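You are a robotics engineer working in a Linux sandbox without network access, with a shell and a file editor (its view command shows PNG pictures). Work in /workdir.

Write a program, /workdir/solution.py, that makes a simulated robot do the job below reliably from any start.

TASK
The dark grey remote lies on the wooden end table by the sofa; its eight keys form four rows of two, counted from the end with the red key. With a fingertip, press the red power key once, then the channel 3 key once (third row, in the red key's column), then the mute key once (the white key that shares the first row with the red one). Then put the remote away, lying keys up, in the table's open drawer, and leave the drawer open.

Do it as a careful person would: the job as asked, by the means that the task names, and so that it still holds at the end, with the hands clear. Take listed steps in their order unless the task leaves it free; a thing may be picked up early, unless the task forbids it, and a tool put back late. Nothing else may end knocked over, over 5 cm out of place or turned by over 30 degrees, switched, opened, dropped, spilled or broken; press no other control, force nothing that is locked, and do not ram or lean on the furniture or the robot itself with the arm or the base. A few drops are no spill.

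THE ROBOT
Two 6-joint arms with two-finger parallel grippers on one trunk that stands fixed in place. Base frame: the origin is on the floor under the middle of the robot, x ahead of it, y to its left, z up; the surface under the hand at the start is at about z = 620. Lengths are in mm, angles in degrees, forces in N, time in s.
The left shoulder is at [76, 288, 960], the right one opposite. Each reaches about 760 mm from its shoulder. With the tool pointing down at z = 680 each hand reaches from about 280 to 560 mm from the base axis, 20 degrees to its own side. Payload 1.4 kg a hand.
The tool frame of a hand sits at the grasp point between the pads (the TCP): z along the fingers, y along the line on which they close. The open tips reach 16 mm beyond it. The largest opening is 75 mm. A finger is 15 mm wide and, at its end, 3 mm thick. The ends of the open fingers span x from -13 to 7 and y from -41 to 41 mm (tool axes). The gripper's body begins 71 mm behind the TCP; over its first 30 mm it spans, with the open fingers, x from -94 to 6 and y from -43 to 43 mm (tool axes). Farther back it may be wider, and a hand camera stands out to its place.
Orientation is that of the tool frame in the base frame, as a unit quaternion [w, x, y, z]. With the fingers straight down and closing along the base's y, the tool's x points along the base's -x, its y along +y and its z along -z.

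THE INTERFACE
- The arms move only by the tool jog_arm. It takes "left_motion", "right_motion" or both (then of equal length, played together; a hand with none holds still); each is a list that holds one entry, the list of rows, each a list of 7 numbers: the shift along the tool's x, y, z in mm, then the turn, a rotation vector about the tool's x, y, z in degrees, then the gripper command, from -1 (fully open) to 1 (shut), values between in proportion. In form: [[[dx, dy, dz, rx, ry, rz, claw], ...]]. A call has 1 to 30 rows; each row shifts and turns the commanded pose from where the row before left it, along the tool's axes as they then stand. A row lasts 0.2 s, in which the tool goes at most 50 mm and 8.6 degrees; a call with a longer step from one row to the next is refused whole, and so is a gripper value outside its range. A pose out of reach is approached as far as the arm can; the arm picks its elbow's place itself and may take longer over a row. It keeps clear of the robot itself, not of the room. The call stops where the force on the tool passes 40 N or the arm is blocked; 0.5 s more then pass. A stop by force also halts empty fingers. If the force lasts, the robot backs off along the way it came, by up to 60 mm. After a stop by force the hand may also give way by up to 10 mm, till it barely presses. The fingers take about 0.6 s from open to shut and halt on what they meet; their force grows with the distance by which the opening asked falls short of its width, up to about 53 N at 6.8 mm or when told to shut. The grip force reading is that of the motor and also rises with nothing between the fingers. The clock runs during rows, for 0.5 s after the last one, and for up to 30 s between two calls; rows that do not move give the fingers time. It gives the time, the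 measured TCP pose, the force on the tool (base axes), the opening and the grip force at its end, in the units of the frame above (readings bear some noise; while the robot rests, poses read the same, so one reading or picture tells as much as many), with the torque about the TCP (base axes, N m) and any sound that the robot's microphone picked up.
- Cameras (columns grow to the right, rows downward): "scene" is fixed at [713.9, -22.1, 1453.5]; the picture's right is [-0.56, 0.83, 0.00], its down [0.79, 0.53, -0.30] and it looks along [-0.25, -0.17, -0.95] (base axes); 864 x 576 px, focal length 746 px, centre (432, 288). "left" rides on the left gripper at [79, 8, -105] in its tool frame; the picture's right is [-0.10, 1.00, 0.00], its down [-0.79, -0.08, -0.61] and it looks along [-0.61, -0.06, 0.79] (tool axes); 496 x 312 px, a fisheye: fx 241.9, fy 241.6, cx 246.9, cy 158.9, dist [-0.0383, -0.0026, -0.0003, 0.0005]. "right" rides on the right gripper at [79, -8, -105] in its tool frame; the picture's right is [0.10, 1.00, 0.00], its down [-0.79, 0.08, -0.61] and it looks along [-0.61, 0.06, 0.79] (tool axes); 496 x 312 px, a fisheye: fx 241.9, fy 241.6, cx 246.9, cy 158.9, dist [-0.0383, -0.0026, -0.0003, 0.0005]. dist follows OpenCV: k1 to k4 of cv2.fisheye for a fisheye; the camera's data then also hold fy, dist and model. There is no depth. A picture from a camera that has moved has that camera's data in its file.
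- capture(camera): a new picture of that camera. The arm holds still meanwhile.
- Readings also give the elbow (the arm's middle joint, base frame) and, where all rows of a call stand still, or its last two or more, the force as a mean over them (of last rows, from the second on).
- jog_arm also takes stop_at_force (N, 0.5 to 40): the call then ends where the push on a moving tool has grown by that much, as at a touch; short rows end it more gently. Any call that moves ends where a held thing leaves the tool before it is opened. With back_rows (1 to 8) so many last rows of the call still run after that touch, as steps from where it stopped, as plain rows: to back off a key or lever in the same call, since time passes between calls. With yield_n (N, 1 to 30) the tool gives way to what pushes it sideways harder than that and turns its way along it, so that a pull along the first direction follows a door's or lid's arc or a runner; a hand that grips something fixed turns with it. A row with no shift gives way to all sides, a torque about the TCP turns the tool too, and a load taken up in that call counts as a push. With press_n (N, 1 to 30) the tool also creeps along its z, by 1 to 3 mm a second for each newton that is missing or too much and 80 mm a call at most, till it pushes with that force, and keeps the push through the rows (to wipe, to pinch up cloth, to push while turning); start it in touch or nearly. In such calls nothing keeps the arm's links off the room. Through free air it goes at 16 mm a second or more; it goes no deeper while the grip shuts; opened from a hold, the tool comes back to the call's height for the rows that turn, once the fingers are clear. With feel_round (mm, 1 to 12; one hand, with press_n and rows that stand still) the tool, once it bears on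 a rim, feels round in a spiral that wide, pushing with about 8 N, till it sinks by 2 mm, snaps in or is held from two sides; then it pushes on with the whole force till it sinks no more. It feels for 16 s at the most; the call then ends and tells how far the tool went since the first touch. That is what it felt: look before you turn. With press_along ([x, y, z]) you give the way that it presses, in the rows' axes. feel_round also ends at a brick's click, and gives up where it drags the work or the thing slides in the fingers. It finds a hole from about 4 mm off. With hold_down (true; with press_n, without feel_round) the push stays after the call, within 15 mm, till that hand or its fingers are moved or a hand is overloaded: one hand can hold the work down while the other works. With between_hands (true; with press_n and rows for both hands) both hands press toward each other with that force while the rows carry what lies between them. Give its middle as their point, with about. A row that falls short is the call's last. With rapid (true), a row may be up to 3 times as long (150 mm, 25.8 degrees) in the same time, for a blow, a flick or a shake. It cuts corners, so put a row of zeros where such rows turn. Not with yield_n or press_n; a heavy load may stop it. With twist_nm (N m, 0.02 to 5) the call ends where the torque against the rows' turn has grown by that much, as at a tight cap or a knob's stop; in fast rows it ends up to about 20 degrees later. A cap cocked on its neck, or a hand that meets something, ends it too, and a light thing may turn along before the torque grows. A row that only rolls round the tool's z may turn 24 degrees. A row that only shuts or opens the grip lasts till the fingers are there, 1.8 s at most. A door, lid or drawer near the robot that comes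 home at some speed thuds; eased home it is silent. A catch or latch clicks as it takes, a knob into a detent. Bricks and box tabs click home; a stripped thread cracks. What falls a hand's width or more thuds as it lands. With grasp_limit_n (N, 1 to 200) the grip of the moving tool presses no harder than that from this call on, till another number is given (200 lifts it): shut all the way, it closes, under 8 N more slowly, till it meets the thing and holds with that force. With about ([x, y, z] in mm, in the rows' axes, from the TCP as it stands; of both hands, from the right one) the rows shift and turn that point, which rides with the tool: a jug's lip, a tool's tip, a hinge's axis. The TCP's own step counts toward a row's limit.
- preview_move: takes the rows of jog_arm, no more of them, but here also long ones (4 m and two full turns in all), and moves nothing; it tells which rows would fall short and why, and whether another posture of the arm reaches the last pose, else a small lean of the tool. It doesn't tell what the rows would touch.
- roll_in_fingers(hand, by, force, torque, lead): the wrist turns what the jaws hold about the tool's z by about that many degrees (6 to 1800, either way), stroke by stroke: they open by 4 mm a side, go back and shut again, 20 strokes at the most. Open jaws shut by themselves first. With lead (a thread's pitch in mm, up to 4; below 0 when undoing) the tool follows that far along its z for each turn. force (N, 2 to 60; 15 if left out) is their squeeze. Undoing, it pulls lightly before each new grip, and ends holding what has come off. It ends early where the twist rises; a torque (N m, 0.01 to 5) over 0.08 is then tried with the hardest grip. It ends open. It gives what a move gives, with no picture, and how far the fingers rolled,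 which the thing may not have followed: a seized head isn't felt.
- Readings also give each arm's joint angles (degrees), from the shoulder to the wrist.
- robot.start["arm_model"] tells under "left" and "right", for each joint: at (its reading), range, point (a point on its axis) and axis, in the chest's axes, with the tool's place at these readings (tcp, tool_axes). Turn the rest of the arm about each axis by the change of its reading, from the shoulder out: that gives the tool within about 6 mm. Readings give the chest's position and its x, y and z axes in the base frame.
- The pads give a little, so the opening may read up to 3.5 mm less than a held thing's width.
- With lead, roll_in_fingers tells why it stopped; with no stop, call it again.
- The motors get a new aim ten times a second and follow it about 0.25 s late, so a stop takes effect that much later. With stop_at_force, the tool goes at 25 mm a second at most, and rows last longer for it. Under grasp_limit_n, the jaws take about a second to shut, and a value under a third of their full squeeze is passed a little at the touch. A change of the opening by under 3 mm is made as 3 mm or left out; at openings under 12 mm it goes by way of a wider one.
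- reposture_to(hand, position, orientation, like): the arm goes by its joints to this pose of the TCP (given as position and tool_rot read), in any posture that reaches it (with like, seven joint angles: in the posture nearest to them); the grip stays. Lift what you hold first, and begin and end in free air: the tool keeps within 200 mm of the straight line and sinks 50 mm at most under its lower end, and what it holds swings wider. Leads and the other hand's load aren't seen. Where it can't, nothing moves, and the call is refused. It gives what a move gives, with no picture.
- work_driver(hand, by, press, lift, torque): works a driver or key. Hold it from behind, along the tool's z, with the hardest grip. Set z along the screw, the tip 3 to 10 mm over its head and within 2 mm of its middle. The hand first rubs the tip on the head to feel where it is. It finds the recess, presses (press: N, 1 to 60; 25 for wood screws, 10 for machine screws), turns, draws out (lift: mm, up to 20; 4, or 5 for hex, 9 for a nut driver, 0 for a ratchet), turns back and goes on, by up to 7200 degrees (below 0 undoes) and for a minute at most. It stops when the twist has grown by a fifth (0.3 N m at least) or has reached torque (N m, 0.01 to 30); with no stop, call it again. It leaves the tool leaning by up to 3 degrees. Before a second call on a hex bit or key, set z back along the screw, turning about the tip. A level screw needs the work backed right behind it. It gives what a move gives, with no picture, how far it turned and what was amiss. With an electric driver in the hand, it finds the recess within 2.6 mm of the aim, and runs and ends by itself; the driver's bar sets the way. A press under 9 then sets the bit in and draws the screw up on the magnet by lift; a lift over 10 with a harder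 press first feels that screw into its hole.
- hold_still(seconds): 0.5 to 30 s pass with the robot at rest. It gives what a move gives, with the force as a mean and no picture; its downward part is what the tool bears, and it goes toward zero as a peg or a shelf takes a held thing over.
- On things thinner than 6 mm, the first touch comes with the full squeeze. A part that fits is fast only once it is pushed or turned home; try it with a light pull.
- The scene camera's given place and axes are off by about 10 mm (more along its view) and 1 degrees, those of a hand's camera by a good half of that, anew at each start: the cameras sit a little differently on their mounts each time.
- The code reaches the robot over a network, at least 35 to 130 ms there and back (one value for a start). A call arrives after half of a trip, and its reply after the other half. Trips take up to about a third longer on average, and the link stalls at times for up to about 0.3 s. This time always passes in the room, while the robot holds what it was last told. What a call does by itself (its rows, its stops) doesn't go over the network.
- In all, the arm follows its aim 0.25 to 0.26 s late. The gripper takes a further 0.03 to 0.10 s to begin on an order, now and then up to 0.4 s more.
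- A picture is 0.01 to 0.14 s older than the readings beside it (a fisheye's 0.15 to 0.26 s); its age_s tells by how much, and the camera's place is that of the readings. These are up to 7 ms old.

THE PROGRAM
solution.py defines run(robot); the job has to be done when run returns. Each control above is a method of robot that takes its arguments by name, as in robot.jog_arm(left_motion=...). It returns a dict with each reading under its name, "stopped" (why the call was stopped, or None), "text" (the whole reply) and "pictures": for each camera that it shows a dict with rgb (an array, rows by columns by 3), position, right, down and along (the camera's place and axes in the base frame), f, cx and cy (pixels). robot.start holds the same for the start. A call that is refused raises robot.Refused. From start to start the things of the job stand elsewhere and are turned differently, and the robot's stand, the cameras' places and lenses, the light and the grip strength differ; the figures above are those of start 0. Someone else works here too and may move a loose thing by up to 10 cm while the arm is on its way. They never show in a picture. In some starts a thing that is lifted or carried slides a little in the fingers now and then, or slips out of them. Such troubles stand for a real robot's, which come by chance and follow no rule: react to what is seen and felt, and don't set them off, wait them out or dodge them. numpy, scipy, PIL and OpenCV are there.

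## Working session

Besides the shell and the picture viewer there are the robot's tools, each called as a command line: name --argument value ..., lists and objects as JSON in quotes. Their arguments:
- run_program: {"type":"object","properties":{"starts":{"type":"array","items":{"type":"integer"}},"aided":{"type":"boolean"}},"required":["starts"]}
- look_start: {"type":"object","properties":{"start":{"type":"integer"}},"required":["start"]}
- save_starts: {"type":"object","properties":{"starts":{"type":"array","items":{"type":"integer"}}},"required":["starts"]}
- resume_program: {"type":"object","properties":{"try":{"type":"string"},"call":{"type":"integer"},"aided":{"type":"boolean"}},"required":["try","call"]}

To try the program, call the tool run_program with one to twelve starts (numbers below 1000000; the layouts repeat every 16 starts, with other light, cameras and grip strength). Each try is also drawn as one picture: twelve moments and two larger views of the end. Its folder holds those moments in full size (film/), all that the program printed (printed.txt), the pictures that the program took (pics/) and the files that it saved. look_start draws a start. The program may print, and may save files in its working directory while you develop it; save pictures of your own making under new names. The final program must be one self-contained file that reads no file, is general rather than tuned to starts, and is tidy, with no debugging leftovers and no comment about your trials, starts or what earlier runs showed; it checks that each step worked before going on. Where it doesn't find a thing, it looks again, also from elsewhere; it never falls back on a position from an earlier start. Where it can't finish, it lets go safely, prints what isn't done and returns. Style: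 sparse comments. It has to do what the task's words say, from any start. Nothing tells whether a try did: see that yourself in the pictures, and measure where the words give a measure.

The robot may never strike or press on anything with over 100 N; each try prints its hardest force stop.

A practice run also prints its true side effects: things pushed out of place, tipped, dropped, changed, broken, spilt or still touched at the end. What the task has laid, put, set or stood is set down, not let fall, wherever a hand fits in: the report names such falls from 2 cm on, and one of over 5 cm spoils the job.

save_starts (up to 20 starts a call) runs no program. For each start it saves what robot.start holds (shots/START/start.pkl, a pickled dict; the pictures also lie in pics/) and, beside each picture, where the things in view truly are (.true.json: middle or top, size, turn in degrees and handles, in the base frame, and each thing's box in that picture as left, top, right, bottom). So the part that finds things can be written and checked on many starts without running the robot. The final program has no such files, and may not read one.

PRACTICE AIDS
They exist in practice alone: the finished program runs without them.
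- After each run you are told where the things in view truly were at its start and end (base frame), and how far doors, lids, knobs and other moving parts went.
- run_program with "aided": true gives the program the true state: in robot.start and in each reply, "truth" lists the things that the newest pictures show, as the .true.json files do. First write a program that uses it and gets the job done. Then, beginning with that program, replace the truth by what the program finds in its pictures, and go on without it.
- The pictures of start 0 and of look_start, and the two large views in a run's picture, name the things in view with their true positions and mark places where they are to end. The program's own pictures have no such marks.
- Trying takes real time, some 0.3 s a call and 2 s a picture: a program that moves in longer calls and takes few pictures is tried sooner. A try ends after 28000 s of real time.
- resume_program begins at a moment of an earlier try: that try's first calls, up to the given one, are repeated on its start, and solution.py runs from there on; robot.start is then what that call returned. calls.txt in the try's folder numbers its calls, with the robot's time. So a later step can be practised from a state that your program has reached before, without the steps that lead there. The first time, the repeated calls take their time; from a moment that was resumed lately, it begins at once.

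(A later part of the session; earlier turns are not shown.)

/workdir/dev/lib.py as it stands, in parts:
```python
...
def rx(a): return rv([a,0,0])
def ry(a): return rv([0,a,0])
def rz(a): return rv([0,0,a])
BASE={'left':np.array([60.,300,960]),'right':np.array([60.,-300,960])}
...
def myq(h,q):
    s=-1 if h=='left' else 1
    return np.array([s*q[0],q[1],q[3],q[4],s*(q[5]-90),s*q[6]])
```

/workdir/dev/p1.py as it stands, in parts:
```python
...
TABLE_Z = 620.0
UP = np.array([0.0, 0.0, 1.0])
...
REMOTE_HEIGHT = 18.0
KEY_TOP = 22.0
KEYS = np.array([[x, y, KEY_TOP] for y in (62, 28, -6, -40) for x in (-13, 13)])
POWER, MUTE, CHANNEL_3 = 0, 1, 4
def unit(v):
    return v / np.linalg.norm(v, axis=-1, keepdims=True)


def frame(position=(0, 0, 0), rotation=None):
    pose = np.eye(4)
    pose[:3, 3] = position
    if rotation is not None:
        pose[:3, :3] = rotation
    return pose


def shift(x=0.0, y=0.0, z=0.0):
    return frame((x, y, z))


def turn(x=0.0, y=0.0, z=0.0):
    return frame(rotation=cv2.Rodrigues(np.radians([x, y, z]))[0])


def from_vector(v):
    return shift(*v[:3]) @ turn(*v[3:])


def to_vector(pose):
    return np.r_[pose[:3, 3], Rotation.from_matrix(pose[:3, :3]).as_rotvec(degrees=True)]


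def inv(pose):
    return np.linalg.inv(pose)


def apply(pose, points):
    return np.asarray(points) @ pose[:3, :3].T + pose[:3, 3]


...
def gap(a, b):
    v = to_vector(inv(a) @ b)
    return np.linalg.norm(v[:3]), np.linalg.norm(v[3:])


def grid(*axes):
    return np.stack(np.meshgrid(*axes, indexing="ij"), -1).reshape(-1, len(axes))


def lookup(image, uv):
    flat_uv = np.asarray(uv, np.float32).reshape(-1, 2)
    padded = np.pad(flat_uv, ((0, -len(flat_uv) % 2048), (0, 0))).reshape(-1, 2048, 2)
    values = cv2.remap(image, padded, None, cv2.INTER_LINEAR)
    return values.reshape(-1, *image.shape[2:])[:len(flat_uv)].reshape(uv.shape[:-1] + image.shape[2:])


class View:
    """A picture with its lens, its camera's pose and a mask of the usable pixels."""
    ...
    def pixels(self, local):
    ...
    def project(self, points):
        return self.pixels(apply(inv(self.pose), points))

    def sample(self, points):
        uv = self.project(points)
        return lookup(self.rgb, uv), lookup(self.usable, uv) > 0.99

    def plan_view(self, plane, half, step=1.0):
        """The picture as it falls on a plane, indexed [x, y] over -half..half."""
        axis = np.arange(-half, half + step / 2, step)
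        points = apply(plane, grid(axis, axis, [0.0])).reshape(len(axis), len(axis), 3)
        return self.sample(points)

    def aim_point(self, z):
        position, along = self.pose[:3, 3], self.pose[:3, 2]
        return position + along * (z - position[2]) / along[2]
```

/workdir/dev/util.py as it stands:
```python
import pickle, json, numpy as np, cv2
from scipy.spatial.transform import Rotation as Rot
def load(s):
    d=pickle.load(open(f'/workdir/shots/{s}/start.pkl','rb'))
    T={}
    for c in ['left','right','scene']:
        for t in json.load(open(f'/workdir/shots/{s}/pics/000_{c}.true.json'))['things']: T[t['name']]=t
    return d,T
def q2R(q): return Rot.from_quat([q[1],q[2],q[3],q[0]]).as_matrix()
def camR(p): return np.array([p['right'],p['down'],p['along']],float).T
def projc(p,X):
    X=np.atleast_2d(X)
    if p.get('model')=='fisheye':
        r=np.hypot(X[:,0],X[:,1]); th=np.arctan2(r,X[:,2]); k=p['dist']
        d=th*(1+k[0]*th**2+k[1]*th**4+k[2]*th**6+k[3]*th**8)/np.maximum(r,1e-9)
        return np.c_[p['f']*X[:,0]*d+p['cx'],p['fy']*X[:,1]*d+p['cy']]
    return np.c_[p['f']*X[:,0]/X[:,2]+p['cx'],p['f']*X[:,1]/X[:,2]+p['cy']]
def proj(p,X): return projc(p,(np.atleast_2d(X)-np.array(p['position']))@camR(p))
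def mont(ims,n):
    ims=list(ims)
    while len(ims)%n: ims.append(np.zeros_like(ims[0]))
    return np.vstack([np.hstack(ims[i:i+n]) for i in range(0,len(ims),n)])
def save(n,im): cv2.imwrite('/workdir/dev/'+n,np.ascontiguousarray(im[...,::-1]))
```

View /workdir/dev/h.jpg

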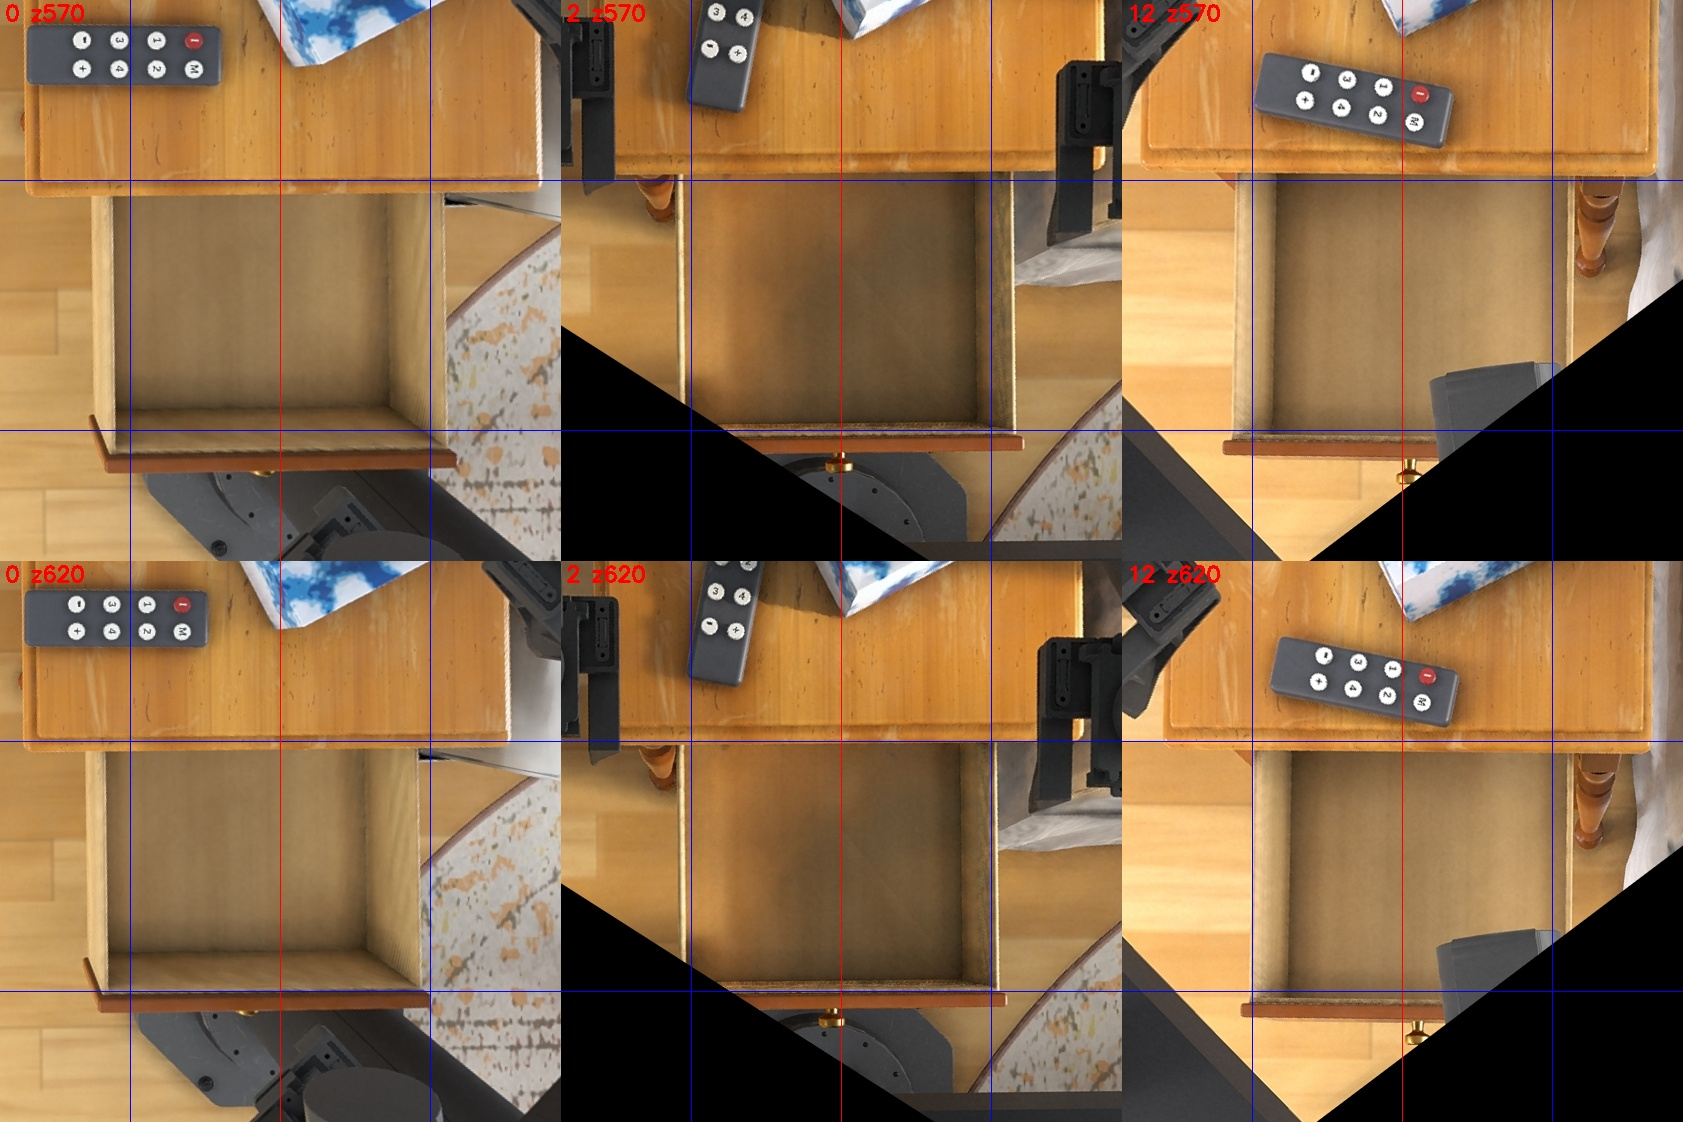

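```bash
cd /workdir/dev; cat > p2.py <<'EOF'


# ---------------------------------------------------------------- hand camera

# Outline of the +y finger of a shut hand in tool axes: (from, to, samples).
FINGER_END = ([7.0, 0.5, 15.5], [7.4, 1.6, 15.5], 3)
FINGER_NOSE = ([8.3, 2.3, 12.0], [7.5, 6.85, -11.0], 8)
FINGER_BACK = ([7.5, 6.85, -11.0], [8.8, 23.1, -54.0], 12)
FINGER_PAD = ([-7.7, -0.5, 11.0], [-35.4, 0.9, -20.0], 10)


def finger_edges(width):
    points, tangents = [], []
    edges = [FINGER_END, FINGER_NOSE, FINGER_BACK] + [FINGER_PAD] * (width > 15)
    for side, (a, b, n) in itertools.product((-1, 1), edges):
        a, b = ((np.array(p) + [0, width / 2, 0]) * [1, side, 1] for p in (a, b))
        points.append(a + np.linspace(0.08, 0.92, n)[:, None] * (b - a))
        tangents.append(np.tile(unit(b - a), (n, 1)))
    return np.vstack(points), np.vstack(tangents)


def edge_normals(view, points, tangents):
    uv = view.pixels(points)
    along = unit(view.pixels(points + 0.1 * tangents) - uv)
    return uv, along[:, ::-1] * [-1, 1]


def fit_mount(shots, nominal):
    """The camera's pose in the tool frame, from (view, opening) pairs; also the share of edges found."""
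    shots = [(v, cv2.GaussianBlur(v.rgb, (0, 0), 0.7), *finger_edges(w)) for v, w in shots]
    offsets = grid(*[np.arange(-18, 18.1, 1.2)] * 3)
    score = 0
    for view, image, points, tangents in shots:
        local = apply(inv(nominal), points)
        _, normal = edge_normals(view, local, tangents @ nominal[:3, :3])
        uv, logs = view.pixels(local - offsets[:, None]), np.log(image + 12)
        step = lookup(logs, uv + 2 * normal) - lookup(logs, uv - 2 * normal)
        score += np.minimum(np.linalg.norm(step, axis=-1), 0.5).mean(1)
    x = np.r_[offsets[np.argmax(score)], 0, 0, 0]
    for reach in (5, 3, 3):
        mount, found = nominal @ from_vector(x), []
        across = np.arange(-reach, reach + 0.1, 0.25)[:, None]
        for view, image, points, tangents in shots:
            uv, normal = edge_normals(view, apply(inv(mount), points), tangents @ mount[:3, :3])
            line, half = uv[:, None] + across * normal[:, None], 0.75 * normal[:, None]
            step = np.linalg.norm(lookup(image, line + half) - lookup(image, line - half), axis=-1)
            best = step.argmax(1)
            clear = (best > 0) & (best < len(across) - 1) & (step.max(1) > 8)
            found.append((view, points[clear], (uv + across[best] * normal)[clear], normal[clear]))

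        def misfit(x):
            back = inv(nominal @ from_vector(x))
            parts = [((v.pixels(apply(back, p)) - uv) * n).sum(1) for v, p, uv, n in found]
            return np.concatenate(parts + [x[:3] / 12, x[3:]])

        x = least_squares(misfit, x, loss="cauchy", f_scale=0.7).x
    share = np.sum(abs(misfit(x)[:-6]) < 1) / sum(len(s[2]) for s in shots)
    return nominal @ from_vector(x), share


def mask_hand(view, mount, width):
    hidden = np.zeros(view.usable.shape, np.uint8)
    finger = np.array([[7, 0, 16], [8, 2.5, 15], [7.5, 7, -11], [9, 24, -54], [9, 24, -72],
                       [-80, 0, -72], [-8, -0.5, 12]]) + [0, width / 2, 0]
    body = np.array([[9, -90, -68], [9, 90, -68], [-60, 90, -110], [-60, -90, -110]])
    for corners in (finger, finger * [1, -1, 1], body):
        rim = np.concatenate([np.linspace(a, b, 8) for a, b in zip(corners, np.roll(corners, -1, 0))])
        cv2.fillPoly(hidden, [np.round(view.pixels(apply(inv(mount), rim))).astype(np.int32)], 1)
    view.usable = 1.0 - cv2.dilate(hidden, np.ones((3, 3), np.uint8)).astype(np.float32)


# ---------------------------------------------------------------- finding the remote

def redness(rgb):
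    return np.log((rgb[..., 0] + 8) / (rgb[..., 1] + 8))


def warmth(rgb):
    return np.log((rgb[..., 0] + 8) / (rgb[..., 2] + 8))


def key_spots(view, plane, half):
    """Centres (in the plane) of bright discs of a key's size on a dark ground."""
    rgb, usable = view.plan_view(plane, half)
    level = np.ascontiguousarray(rgb[..., 0])
    disc = cv2.getStructuringElement(cv2.MORPH_ELLIPSE, (13, 13))
    inner = cv2.filter2D(level, -1, disc / disc.sum())
    soft = cv2.blur(level, (3, 3))
    ring = [np.roll(soft, (round(12 * np.cos(a)), round(12 * np.sin(a))), (0, 1))
            for a in np.radians(range(0, 360, 30))]
    outer = np.sort(ring, axis=0)[-3]
    contrast = (inner - outer) / (inner + outer + 16)
    whole = cv2.erode(usable.astype(np.uint8), cv2.getStructuringElement(cv2.MORPH_ELLIPSE, (19, 19)),
                      borderValue=0) > 0
    peaks = np.argwhere((contrast == cv2.dilate(contrast, np.ones((15, 15)))) & (contrast > 0.07) & whole)
    spots = []
    for i, j in sorted(peaks, key=lambda p: -contrast[tuple(p)])[:80]:
        patch = cv2.resize(cv2.getRectSubPix(level, (27, 27), (float(j), float(i))), None, fx=3, fy=3)
        middle = (np.percentile(patch[22:59, 22:59], 70) + outer[i, j]) / 2
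        bright = (patch > middle).astype(np.uint8) & cv2.circle(np.zeros((81, 81), np.uint8), (40, 40), 35, 1, -1)
        count, labels = cv2.connectedComponents(bright)
        core = np.bincount(labels[25:56, 25:56].ravel(), minlength=count)
        parts = [k for k in range(1, count) if core[k] > 0.4 * np.sum(labels == k)]
        if parts:
            m = cv2.moments(cv2.convexHull(cv2.findNonZero(np.isin(labels, parts).astype(np.uint8))))
            if 100 < m["m00"] / 9 < 400:
                spots.append([i + (m["m01"] / m["m00"] - 40) / 3, j + (m["m10"] / m["m00"] - 40) / 3])
    return np.array(spots).reshape(-1, 2) - half


def match_keys(spots):
    """Ways to lay the key grid on the spots, as (key indices, spot indices), fullest first."""
    z, keys = spots @ [1, 1j], KEYS[:, :2] @ [1, 1j]
    neighbours = [(a, b) for a, b in itertools.permutations(range(8), 2) if abs(keys[a] - keys[b]) < 35]
    ways = set()
    for (i, j), (a, b) in itertools.product(itertools.combinations(range(len(z)), 2), neighbours):
        factor = (z[j] - z[i]) / (keys[b] - keys[a])
        if not 0.75 < abs(factor) < 1.3:
            continue
        laid = z[i] + factor * (keys - keys[a])
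        for _ in range(3):
            distance = abs(laid[:, None] - z)
            hit = np.flatnonzero(distance.min(1) < 6)
            if len(hit) < 3:
                break
            nearest = distance.argmin(1)[hit]
            laid = np.polyval(np.polyfit(keys[hit], z[nearest], 1), keys)
        else:
            ways.add((tuple(hit), tuple(nearest)))
    return sorted(ways, key=lambda w: (-len(w[0]), w))


def fit_remote(view, keys, seen, normal, doubt):
    """The remote's pose from keys seen at the given points; its normal is known within doubt degrees."""
    uv = view.project(seen)
    level = frame(seen.mean(0), Rotation.align_vectors([normal], [UP])[0].as_matrix())
    factor, offset = np.polyfit(KEYS[keys, :2] @ [1, 1j], apply(inv(level), seen)[:, :2] @ [1, 1j], 1)
    guess = level @ shift(offset.real, offset.imag, -KEY_TOP) @ turn(z=np.angle(factor, deg=True))

    def misfit(x):
        pose = guess @ from_vector(x)
        return np.r_[(view.project(apply(pose, KEYS[keys])) - uv).ravel() / 0.4,
                     np.degrees(pose[:3, 2] - normal) / doubt]

    fit = least_squares(misfit, np.zeros(6), loss="soft_l1")
    pose = guess @ from_vector(fit.x)
    size = np.linalg.norm(pose[:3, 3] - view.pose[:3, 3]) / view.focal[0]
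    return pose, 0.4 * size * np.sqrt(np.mean(fit.fun[:-3] ** 2))


def likeness(view, pose, keys):
    """How well colours bear the pose out: red key, white keys, dark body, other ground around it."""
    around = np.radians(range(0, 360, 45))
    ring = 5.5 * np.c_[np.cos(around), np.sin(around), 0 * around]
    caps, cap_seen = view.sample(apply(pose, KEYS[:, None] + ring))
    caps = np.median(caps, axis=1)
    white = np.median(caps[keys], axis=0)
    red = redness(caps) - redness(white) > 0.35
    if any(red[k] != (k == POWER) for k in keys):
        return -np.inf
    body = grid([-19, 0, 19], [80, 45, 11, -23, -58, -70, -82], [REMOTE_HEIGHT])
    ground = np.vstack([grid([-15, 0, 15], [-108, 108], [9]), grid([-44, 44], [-70, -25, 25, 70], [9])])
    dark = []
    for points in (body, ground):
        rgb, seen = view.sample(apply(pose, points))
        dark.append(((warmth(rgb) - warmth(white) < 0.3) & (rgb[:, 0] < 0.8 * white[0]))[seen])
    if len(dark[0]) < 4 or dark[0].mean() < 0.6:
        return -np.inf
    absent = np.sum(cap_seen.all(1)) - len(keys)
    return len(keys) + 2 * (POWER in keys) - 0.5 * max(absent, 0) - 0.5 * np.sum(~dark[0]) - 0.15 * np.sum(dark[1])


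def find_remote(view, near, half, doubt=4.0, expected=None):
    """The pose of the remote lying about in the plane of near, and the keys seen; or None."""
    plane = near @ shift(z=KEY_TOP)
    spots = key_spots(view, plane, half)
    seen = apply(plane, np.c_[spots, np.zeros(len(spots))])
    found = []
    for keys, matched in match_keys(spots)[:30]:
        keys = list(keys)
        pose, error = fit_remote(view, keys, seen[list(matched)], near[:3, 2], doubt)
        familiar = expected is not None and np.all(np.less(gap(pose, expected), (16, 12)))
        if error < 1.2 and (familiar or len(keys) >= 7 or len(keys) >= 4 and POWER in keys):
            found.append((likeness(view, pose, keys) + familiar, pose, keys))
    score, pose, keys = max(found, key=lambda f: f[0], default=(-np.inf, None, None))
    return (pose, keys) if score >= 3 else None


# ---------------------------------------------------------------- finding the drawer

# Drawer frame: origin on the room's floor under the middle of the opening, x pointing out of the table.
DRAWER_HALF = np.array([124.0, 160.0])
DRAWER_FLOOR, DRAWER_RIM = 466.0, 574.0
TABLE_HALF_WIDTH = 243.0
# Edges as (z, from, to, weight, sign of the step in redness along x; 0 for any step).
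DRAWER_EDGES = [
    (DRAWER_RIM, (129, -160), (129, 160), 1.5, 1),
    (DRAWER_RIM, (144, -160), (144, 160), 1.5, -1),
    (TABLE_Z - 5, (-124, -150), (-124, 150), 1.5, -1),
    (DRAWER_RIM - 4, (-100, 163), (120, 163), 1.0, 0),
    (DRAWER_RIM - 4, (-100, -163), (120, -163), 1.0, 0),
    (TABLE_Z - 5, (-350, TABLE_HALF_WIDTH), (-130, TABLE_HALF_WIDTH), 0.5, 0),
    (TABLE_Z - 5, (-350, -TABLE_HALF_WIDTH), (-130, -TABLE_HALF_WIDTH), 0.5, 0),
]


def drawer_score(view, logs, places, yaw, reach):
    """Edge support (0 to 1) for each edge of the drawer standing at the given places."""
    spin, support = turn(z=yaw), []
    for z, a, b, _, sign in DRAWER_EDGES:
        line = apply(spin, np.linspace([*a, z], [*b, z], 10)) + places[:, None]
        across = spin[:3, 0 if sign else 1] * reach
        ahead, behind = (lookup(logs, view.project(line + s * across)) for s in (1, -1))
        step = ahead - behind
        value = sign * (step[..., 0] - step[..., 1]) / 0.15 if sign else np.linalg.norm(step, axis=-1) / 0.35
        wooden = np.maximum(ahead[..., 0] - ahead[..., 2], behind[..., 0] - behind[..., 2]) > 0.2
        support.append((np.clip(value, -0.3, 1) * wooden * (np.minimum(ahead, behind)[..., 0] > 1)).mean(1))
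    return np.array(support).T


def find_drawer(view, remote):
    """The drawer's frame and its edge support; the remote's place narrows the search."""
    weights = np.array([e[3] for e in DRAWER_EDGES]) / sum(e[3] for e in DRAWER_EDGES)

    def best(logs, options, reach):
        found = []
        for yaw, places in options:
            support = drawer_score(view, logs, places, yaw, reach) @ weights
            found.append((support.max(), yaw, places[support.argmax()]))
        return sorted(found, key=lambda f: -f[0])

    coarse, fine = (np.log(cv2.GaussianBlur(view.rgb, (0, 0), s) + 12) for s in (2.5, 0.8))
    offsets = grid(np.arange(100, 520, 8.0), np.arange(-280, 281, 10.0), [0.0])
    options = [(yaw, apply(turn(z=yaw), offsets) + remote[:3, 3] * [1, 1, 0]) for yaw in range(0, 360, 4)]
    nudge = grid(*[np.arange(-10, 10.1, 2.0)] * 2, [0.0])
    refined = [best(fine, [(yaw + d, place + nudge) for d in np.arange(-3, 3.1, 0.5)], 3.5)[0]
               for _, yaw, place in best(coarse, options, 7.0)[:8]]
    support, yaw, place = max(refined, key=lambda f: f[0])
    return frame(place) @ turn(z=yaw), support
EOF
cat > mk.sh <<'EOF'
cd /workdir/dev; cat p1.py p2.py $(ls p3.py p4.py 2>/dev/null) > sol.py
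EOF
sh mk.sh; cat > t_find.py <<'EOF'
from sol import *
from util import load,save,mont,pickle
import time,sys
np.set_printoptions(precision=1,suppress=True,linewidth=200)
def dframe(T):
    t=T['inside of the end table drawer']; return frame(np.array(t['top'])*[1,1,0])@turn(z=t['yaw']-90)@shift(79)
def rframe(T):
    t=T['television remote']; return frame(np.array(t['centre'])-[0,0,9])@turn(z=t['yaw'])
if __name__=='__main__':
  for s in range(36):
    d,T=load(s); v=View(d['pictures']['scene']); t0=time.time()
    f=find_remote(v,frame(v.aim_point(TABLE_Z)),500,doubt=1.); t1=time.time()
    if f is None: print(s,'NONE'); continue
    D,sup=find_drawer(v,f[0])
    e=f[0][:3,3]; c=v.pose[:3,3]; e=c+(e-c)*(620-c[2])/(e[2]-c[2])
    print(s,len(f[1]),f[0][:3,3]-rframe(T)[:3,3],(e-rframe(T)[:3,3])[:2],to_vector(inv(rframe(T))@f[0])[3:],'| drawer',(D-dframe(T))[:2,3],round(to_vector(inv(dframe(T))@D)[5],1),round(sup,2),round(t1-t0,1),round(time.time()-t1,1))
EOF
python3 t_find.py
```

```text
0 8 [ 2.9 10.6  7.8] [2.3 9.5] [-0.1 -0.1  0.7] | drawer [-8.2 11.8] 1.5 0.7 0.6 3.0
1 8 [ 17.5 -18.1  -3.1] [ 16.4 -18.2] [ 0.2  0.1 -0.3] | drawer [ 16.7 -22.6] 0.5 0.67 0.6 3.0
2 8 [4.2 0.3 8.7] [7.3 0.1] [-0.1  0.5  0.9] | drawer [ 3.2 -5.7] 1.0 0.7 0.6 3.0
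3 8 [-10.6 -23.1  11.6] [-11.8 -21.4] [-0.1  0.1 -0.1] | drawer [-24.5 -15.2] -1.0 0.67 0.5 3.0
4 8 [17.1 25.  -5.7] [16.2 23.4] [ 0.   0.  -0.2] | drawer [15.1 25. ] -0.0 0.73 0.7 3.1
5 8 [ 3.  -4.5  2.4] [ 2.3 -3.8] [0.1 0.1 0.3] | drawer [-1.7 -5.5] -0.5 0.69 0.6 2.9
6 8 [ 8.2  2.4 16.7] [ 6.9 -0.7] [ 0.  -0.1 -0.4] | drawer [-4.5  2.1] -0.0 0.71 0.4 3.0
7 8 [11.  16.5 -8.3] [ 7.1 17.4] [-0.1  0.2  1.1] | drawer [ 6.4 14.9] 1.0 0.78 0.6 3.0
8 8 [ 1.3 12.7 -7.6] [-1.3 12.2] [-0.2  0.1  0.3] | drawer [-1.3 12.9] -0.0 0.77 0.6 2.9
9 8 [-11.9  10.4   2.8] [-11.  11.] [ 0.4 -0.3  0.2] | drawer [-43.2  10.8] 1.0 0.4 0.5 3.0
10 8 [1.  7.  1.8] [0.7 7.4] [-0.1 -0.1 -0.1] | drawer [-4.6  4.6] -0.5 0.95 0.3 3.0
11 8 [ 0.3 -6.5  0.3] [ 0.2 -6.6] [-0.1  0.   1.5] | drawer [  5.1 -14.5] 2.0 0.72 0.5 3.0
12 8 [ 3.1 -4.   8.5] [ 4.3 -0.3] [ 0.1 -0.1 -0.4] | drawer [-0.5 -4.7] -0.5 0.66 0.6 2.9
13 8 [ -8.6  -4.3 -22.4] [-16.5  -4.1] [-0.2  0.  -0.4] | drawer [-16.   -2.8] -0.5 0.78 0.5 2.9
14 8 [ 9.7 -2.9  1.6] [10.1 -2.8] [0.5 0.3 0.3] | drawer [13.9 -3.5] -1.0 0.53 0.5 2.9
15 8 [10.5  3.3 21.5] [14.2  2.9] [-0.1  0.1  0.1] | drawer [21.  -6.4] -0.0 0.6 0.6 3.1
16 8 [ -6.1 -11.2  -9.3] [ -9.8 -12. ] [0.2 0.4 0.8] | drawer [-18.3 -24.7] 1.0 0.55 0.4 3.1
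17 8 [10.3 10.2 14.7] [13.9  8.8] [-0.   0.3 -1.1] | drawer [11.5  7.7] -0.0 0.67 0.6 3.0
18 8 [ -5.3 -19.7  16.2] [  2.2 -19.6] [-0.1 -0.   0.3] | drawer [ -4.3 -25.7] -0.0 0.86 0.6 2.9
19 8 [ 4.3 10.9 -4.5] [ 1.7 11.1] [ 0.  -0.3  1.1] | drawer [-2.1  9.7] 0.5 0.73 0.5 3.1
20 8 [-6.  -2.8 -5.6] [-5.5 -2.6] [ 0.  -0.  -0.1] | drawer [-6.  -4.8] -0.0 0.71 0.5 3.1
21 8 [-13.    5.9  -7.7] [-14.5   2.2] [ 0.4 -0.2  0.8] | drawer [ -3.7 -11.5] -0.5 0.47 0.6 3.2
22 8 [ 4.8 -5.5  5.6] [ 7.3 -6.1] [-0.1  0.  -0.7] | drawer [ 4.9 -4.1] -0.0 0.77 0.7 3.0
23 8 [ 4.5  1.6 13.2] [9.9 2.2] [ 0.   0.4 -0. ] | drawer [1.1 4.8] 1.0 0.7 0.4 3.2
24 8 [-3.1 -2.3  5.8] [-1.2 -2.5] [-0.1 -0.   0.6] | drawer [-10.5  -5.5] 1.5 0.74 0.6 3.1
25 8 [-4.9 -0.8 -8.9] [-6.7 -3.3] [ 0.2 -0.4  0. ] | drawer [-8.  -3.4] 1.0 0.65 0.5 3.3
26 8 [-2.   6.8  0.6] [-2.3  6.9] [-0.  -0.2 -0.5] | drawer [-13.6   0.4] -2.0 0.56 0.6 3.2
27 8 [13.  10.2  8. ] [12.1 12. ] [ 0.  -0.2  0.4] | drawer [ 9. 13.] -0.5 0.8 0.5 3.3
28 8 [-7.4 -3.7 -8.5] [-10.8  -7.1] [0.4 0.2 0.7] | drawer [-16.  -13.2] 0.5 0.52 0.6 3.0
29 8 [ 14.7 -11.2   7.6] [ 17.  -11.7] [ 0.  -0.1 -0.9] | drawer [13.2 -9.4] -0.5 0.68 0.6 3.1
30 8 [ 1.8 -8.7 18.1] [ 2.7 -7.9] [0.1 0.  0.6] | drawer [ 10.3 -19. ] -0.0 0.57 0.5 3.1
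31 8 [ -3.8   7.1 -20.1] [-1.5  7.4] [ 0.  -0.1  0.4] | drawer [ 0.2 11. ] 0.5 0.9 0.5 3.3
32 8 [  2.7   6.7 -20.2] [-1.3  9.7] [-0.1  0.   0. ] | drawer [-1.4  9.1] -0.0 0.62 0.6 3.3
33 8 [ 23.7 -10.2  13.5] [26.7 -7.8] [ 0.1  0.2 -0.3] | drawer [ 27.5 -14.9] -0.5 0.78 0.6 3.4
34 8 [ -2.9 -22.3  12.1] [ -0. -21.] [ 0.  -0.   0.4] | drawer [ -3.9 -30.3] -0.0 0.8 0.6 2.9
35 8 [2.6 3.6 4.2] [2.2 2.6] [0.2 0.1 0.5] | drawer [-1.6  5.9] -0.5 0.61 0.4 2.7
```

```bash
cd /workdir/dev; cat > t_hand.py <<'EOF'
from t_find import *
def tool(r,h):
    q=r[h+'_tool_rot']; return frame(r[h+'_position'],Rotation.from_quat(q[1:]+q[:1]).as_matrix())
for run,s in (('004_start9',9),('004_start15',15),('004_start8',8)):
    L=pickle.load(open(f'../runs/{run}/log.pkl','rb')); d,T=load(s)
    h=[list(r['pictures'])[0] for t,_,_,r in L if t=='caplook'][0]
    v0=View(d['pictures'][h]); nom=inv(tool(d,h))@v0.pose
    shut=[r['pictures'][h] for t,_,_,r in L if t=='capfing' and h in r['pictures']][-1]
    t0=time.time(); M,sh=fit_mount([(v0,75),(View(shut),0)],nom); print(s,h,to_vector(inv(nom)@M),sh,time.time()-t0)
    exp=None
    for t,cp,cR,r in L:
        if h+'_position' in r: last=r
        if t=='caplook':
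            v=View(r['pictures'][h],tool(last,h)@M); mask_hand(v,M,last[h+'_width'])
            t0=time.time(); f=find_remote(v,rframe(T),170,expected=exp)
            if f is None: print('none'); continue
            exp=f[0]; true=rframe(T)@inv(f[0])@tool(last,h)
            print(f[1],'remote err',(f[0]-rframe(T))[:3,3],'rot',to_vector(f[0]@inv(rframe(T)))[3:],'true-read TCP',(true-tool(last,h))[:3,3],round(time.time()-t0,2))
        if t=='cappark':
            v=View(r['pictures']['scene']); f=find_remote(v,frame(v.aim_point(TABLE_Z)),500,doubt=1.); D,sup=find_drawer(v,f[0]); print('drawer',(D-dframe(T))[:2,3],(f[0]-rframe(T))[:3,3],sup)
EOF
python3 t_hand.py
cat > t_arm.py <<'EOF'
from t_find import *
import lib
ims=[]
for s,h in ((2,'right'),(4,'left'),(8,'left'),(13,'left'),(14,'right'),(11,'left')):
    d,T=load(s); v=View(d['pictures']['scene']); q=lib.myq(h,d[h+'_joint angles'])
    f=find_remote(v,frame(v.aim_point(TABLE_Z)),500,doubt=1.)
    R0=lib.rz(q[0]); sh=lib.BASE[h]+R0@[19,0,0]; e=sh+R0@lib.ry(q[1])@[0,0,264]; w=e+R0@lib.ry(q[1]+q[2]-13.77)@[0,0,252.2]
    R4=R0@lib.ry(q[1]+q[2]+q[3]); W=w+R4@[0,0,73.7]; R=R4@lib.rx(q[4])@lib.rz(q[5]); p=W+R@lib.TCPW
    S=[(p+R@x,r) for x,r in [([-3,39,12],6),([-3,-39,12],6),([79,0,-105],20),([40,0,-120],12),([-43,0,-130],34),([-43,0,-167],36)]+[([x,y,-86],18) for x in(-80,-10) for y in(-50,50)]]
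    S+=[(W+R4@x,r) for x,r in [([-45,0,0],32),([-75,0,0],32),([-45,0,-45],35)]]+[(w,45),(e,55),((w+e)/2,40)]
    im=v.rgb.astype(np.uint8).copy(); im=(255*(im/255.)**.6).astype(np.uint8)
    # remove the camera's shift at the remote
    for c,r in S:
        u=v.project(c); z=apply(inv(v.pose),c)[2]; cv2.circle(im,(int(u[0]),int(u[1])),int(r*v.focal[0]/z),(255,0,0),1)
    u=v.project(W).astype(int); im=cv2.copyMakeBorder(im,250,250,250,250,0); ims.append(im[u[1]+30:u[1]+500,u[0]:u[0]+500])
save('h.jpg',mont(ims,3))
EOF
python3 t_arm.py
```

```text
9 left [-1.7 -5.5 -0.8  0.1 -0.4 -0.2] 0.875 0.5649197101593018
drawer [-4.5 10.3] [-11.9  10.4   2.9] 0.8325446367263795
[np.int64(0), np.int64(1), np.int64(2), np.int64(3), np.int64(4), np.int64(5), np.int64(6), np.int64(7)] remote err [-1.9 -3.6 -2.9] rot [-1.6  0.8 -1.8] true-read TCP [-0.1 -0.4  2.8] 0.2
[np.int64(0), np.int64(1), np.int64(2), np.int64(3), np.int64(4), np.int64(5), np.int64(7)] remote err [-2.2 -1.9 -2.7] rot [-1.7  0.9 -1.6] true-read TCP [ 0.7 -1.1  2.6] 0.19
[np.int64(0), np.int64(1), np.int64(2), np.int64(3), np.int64(4), np.int64(5), np.int64(7)] remote err [-2.1 -1.5 -2.5] rot [-1.4  0.7 -1.6] true-read TCP [ 1.  -0.9  2.5] 0.18
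[np.int64(0), np.int64(1), np.int64(2), np.int64(3), np.int64(4), np.int64(5), np.int64(7)] remote err [-1.9 -3.3 -2.7] rot [-2.2  0.5 -1.8] true-read TCP [ 1.  -0.4  2.7] 0.16
[np.int64(0), np.int64(1), np.int64(2), np.int64(3), np.int64(4), np.int64(5), np.int64(7)] remote err [-2.1 -2.9 -3.1] rot [-1.6  0.6 -1.6] true-read TCP [ 1.  -0.   3.1] 0.3
15 left [-2.8 -1.1  6.5  0.  -0.1  0.7] 0.8839285714285714 0.5530507564544678
drawer [21.  -6.4] [10.5  3.3 21.4] 0.7084573030471802
[np.int64(0), np.int64(2), np.int64(3), np.int64(4), np.int64(5), np.int64(6), np.int64(7)] remote err [ 1.8 -1.4 -1.3] rot [-0.4 -0.8 -2.5] true-read TCP [0.2 0.2 1.4] 0.26
[np.int64(4), np.int64(5), np.int64(6), np.int64(7)] remote err [ 0.7 -1.1 -1. ] rot [-0.2 -0.9 -2.3] true-read TCP [0.8 0.5 1.2] 0.17
[np.int64(4), np.int64(5), np.int64(6), np.int64(7)] remote err [-0.1 -1.1 -0.9] rot [ 0.1 -0.1 -2.4] true-read TCP [0.1 0.9 0.9] 0.08
[np.int64(4), np.int64(5), np.int64(6), np.int64(7)] remote err [-0.3 -3.2 -0.7] rot [-0.1 -0.3 -2.7] true-read TCP [0.4 2.5 0.7] 0.07
[np.int64(4), np.int64(5), np.int64(6), np.int64(7)] remote err [ 0.1 -2.7 -0.8] rot [-0.2 -1.5 -2.5] true-read TCP [2.2 2.1 1. ] 0.08
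8 right [-0.4 -7.2 -7.9  0.7  0.4  0.3] 0.8392857142857143 0.5688517093658447
drawer [-1.1 13.6] [ 1.5 12.7 -8.1] 0.9000040253003438
[np.int64(0), np.int64(2), np.int64(3), np.int64(4), np.int64(5), np.int64(6), np.int64(7)] remote err [3.7 6.6 4.2] rot [ 0.3 -2.1  2.7] true-read TCP [ 0.3 -4.1 -2.7] 0.18
[np.int64(0), np.int64(2), np.int64(4), np.int64(5), np.int64(6), np.int64(7)] remote err [3.2 5.8 2.8] rot [ 0.8 -2.2  2.8] true-read TCP [-0.3 -3.4 -1.7] 0.15
[np.int64(0), np.int64(2), np.int64(4), np.int64(5), np.int64(6), np.int64(7)] remote err [3.  6.5 3.9] rot [ 0.4 -2.5  2.8] true-read TCP [-0.4 -4.8 -2.7] 0.16
none
[np.int64(0), np.int64(2), np.int64(5), np.int64(6), np.int64(7)] remote err [3.7 4.8 3.8] rot [ 0.6 -2.2  2.7] true-read TCP [-0.8 -2.8 -2.8] 0.11
```

View /workdir/dev/h.jpg

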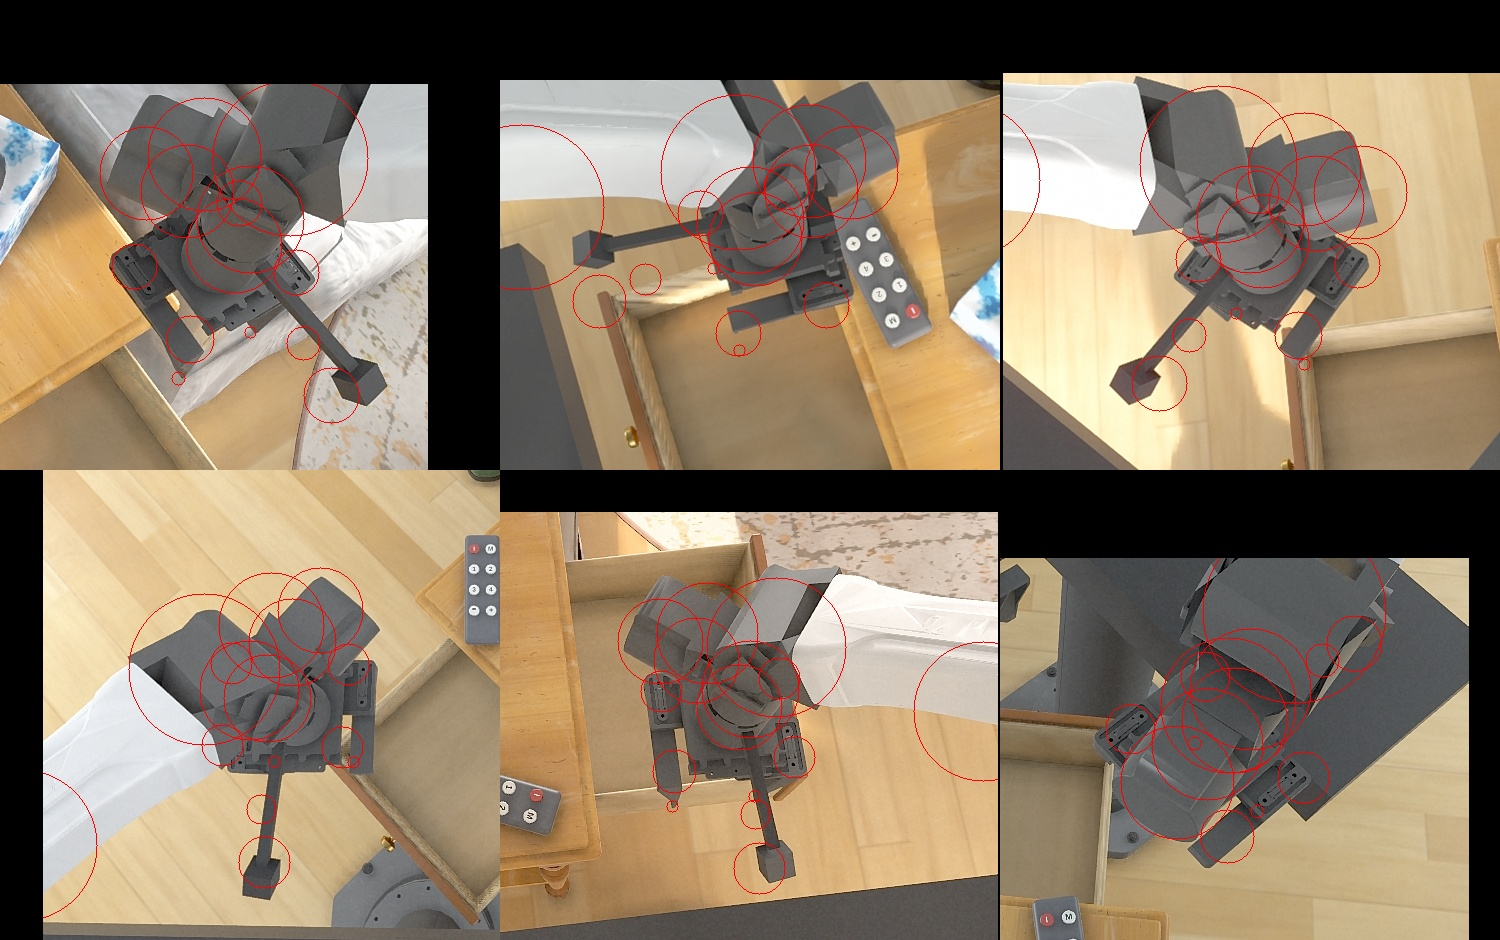

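```bash
cd /workdir/dev; cat > t_h2.py <<'EOF'
from t_find import *
def tool(r,h):
    q=r[h+'_tool_rot']; return frame(r[h+'_position'],Rotation.from_quat(q[1:]+q[:1]).as_matrix())
run,s='004_start8',8
L=pickle.load(open(f'../runs/{run}/log.pkl','rb')); d,T=load(s); h='right'
v0=View(d['pictures'][h]); nom=inv(tool(d,h))@v0.pose
shut=[r['pictures'][h] for t,_,_,r in L if t=='capfing' and h in r['pictures']][-1]
M,sh=fit_mount([(v0,75),(View(shut),0)],nom); ims=[]
for t,cp,cR,r in L:
    if h+'_position' in r: last=r
    if t=='caplook':
        v=View(r['pictures'][h],tool(last,h)@M); mask_hand(v,M,last[h+'_width'])
        pl=rframe(T)@shift(z=22); sp=key_spots(v,pl,110); im,us=v.plan_view(pl,110); im=cv2.resize((im*(.5+.5*us[...,None])).astype(np.uint8),None,fx=2,fy=2)
        for x,y in sp: cv2.circle(im,(int((y+110)*2+1),int((x+110)*2+1)),2,(0,255,0),-1)
        ims.append(im[100:340]); seen=apply(pl,np.c_[sp,np.zeros(len(sp))])
        for k,m in match_keys(sp)[:3]:
            P,e=fit_remote(v,list(k),seen[list(m)],UP,4); print([int(i) for i in k],round(e,2),likeness(v,P,list(k)),end=' | ')
        print()
save('h.jpg',mont(ims,3))
EOF
python3 t_h2.py
```

```text
[0, 1, 2, 3, 4, 5, 7] 0.12 -inf | [0, 2, 3, 4, 5, 6, 7] 0.11 8.5 | [0, 1, 2, 3, 4, 5] 0.1 -inf | 
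[0, 1, 2, 3, 5, 7] 0.08 -inf | [0, 2, 4, 5, 6, 7] 0.07 7.5 | [0, 2, 3, 4, 5] 0.06 -inf | 
[0, 1, 2, 3, 5, 7] 0.1 -inf | [0, 2, 4, 5, 6, 7] 0.1 8.0 | [0, 2, 3, 4, 5] 0.05 -inf | 

[0, 1, 2, 5, 7] 0.12 -inf | [0, 2, 5, 6, 7] 0.11 6.5 | [0, 3, 4, 5] 0.09 -inf | 
```

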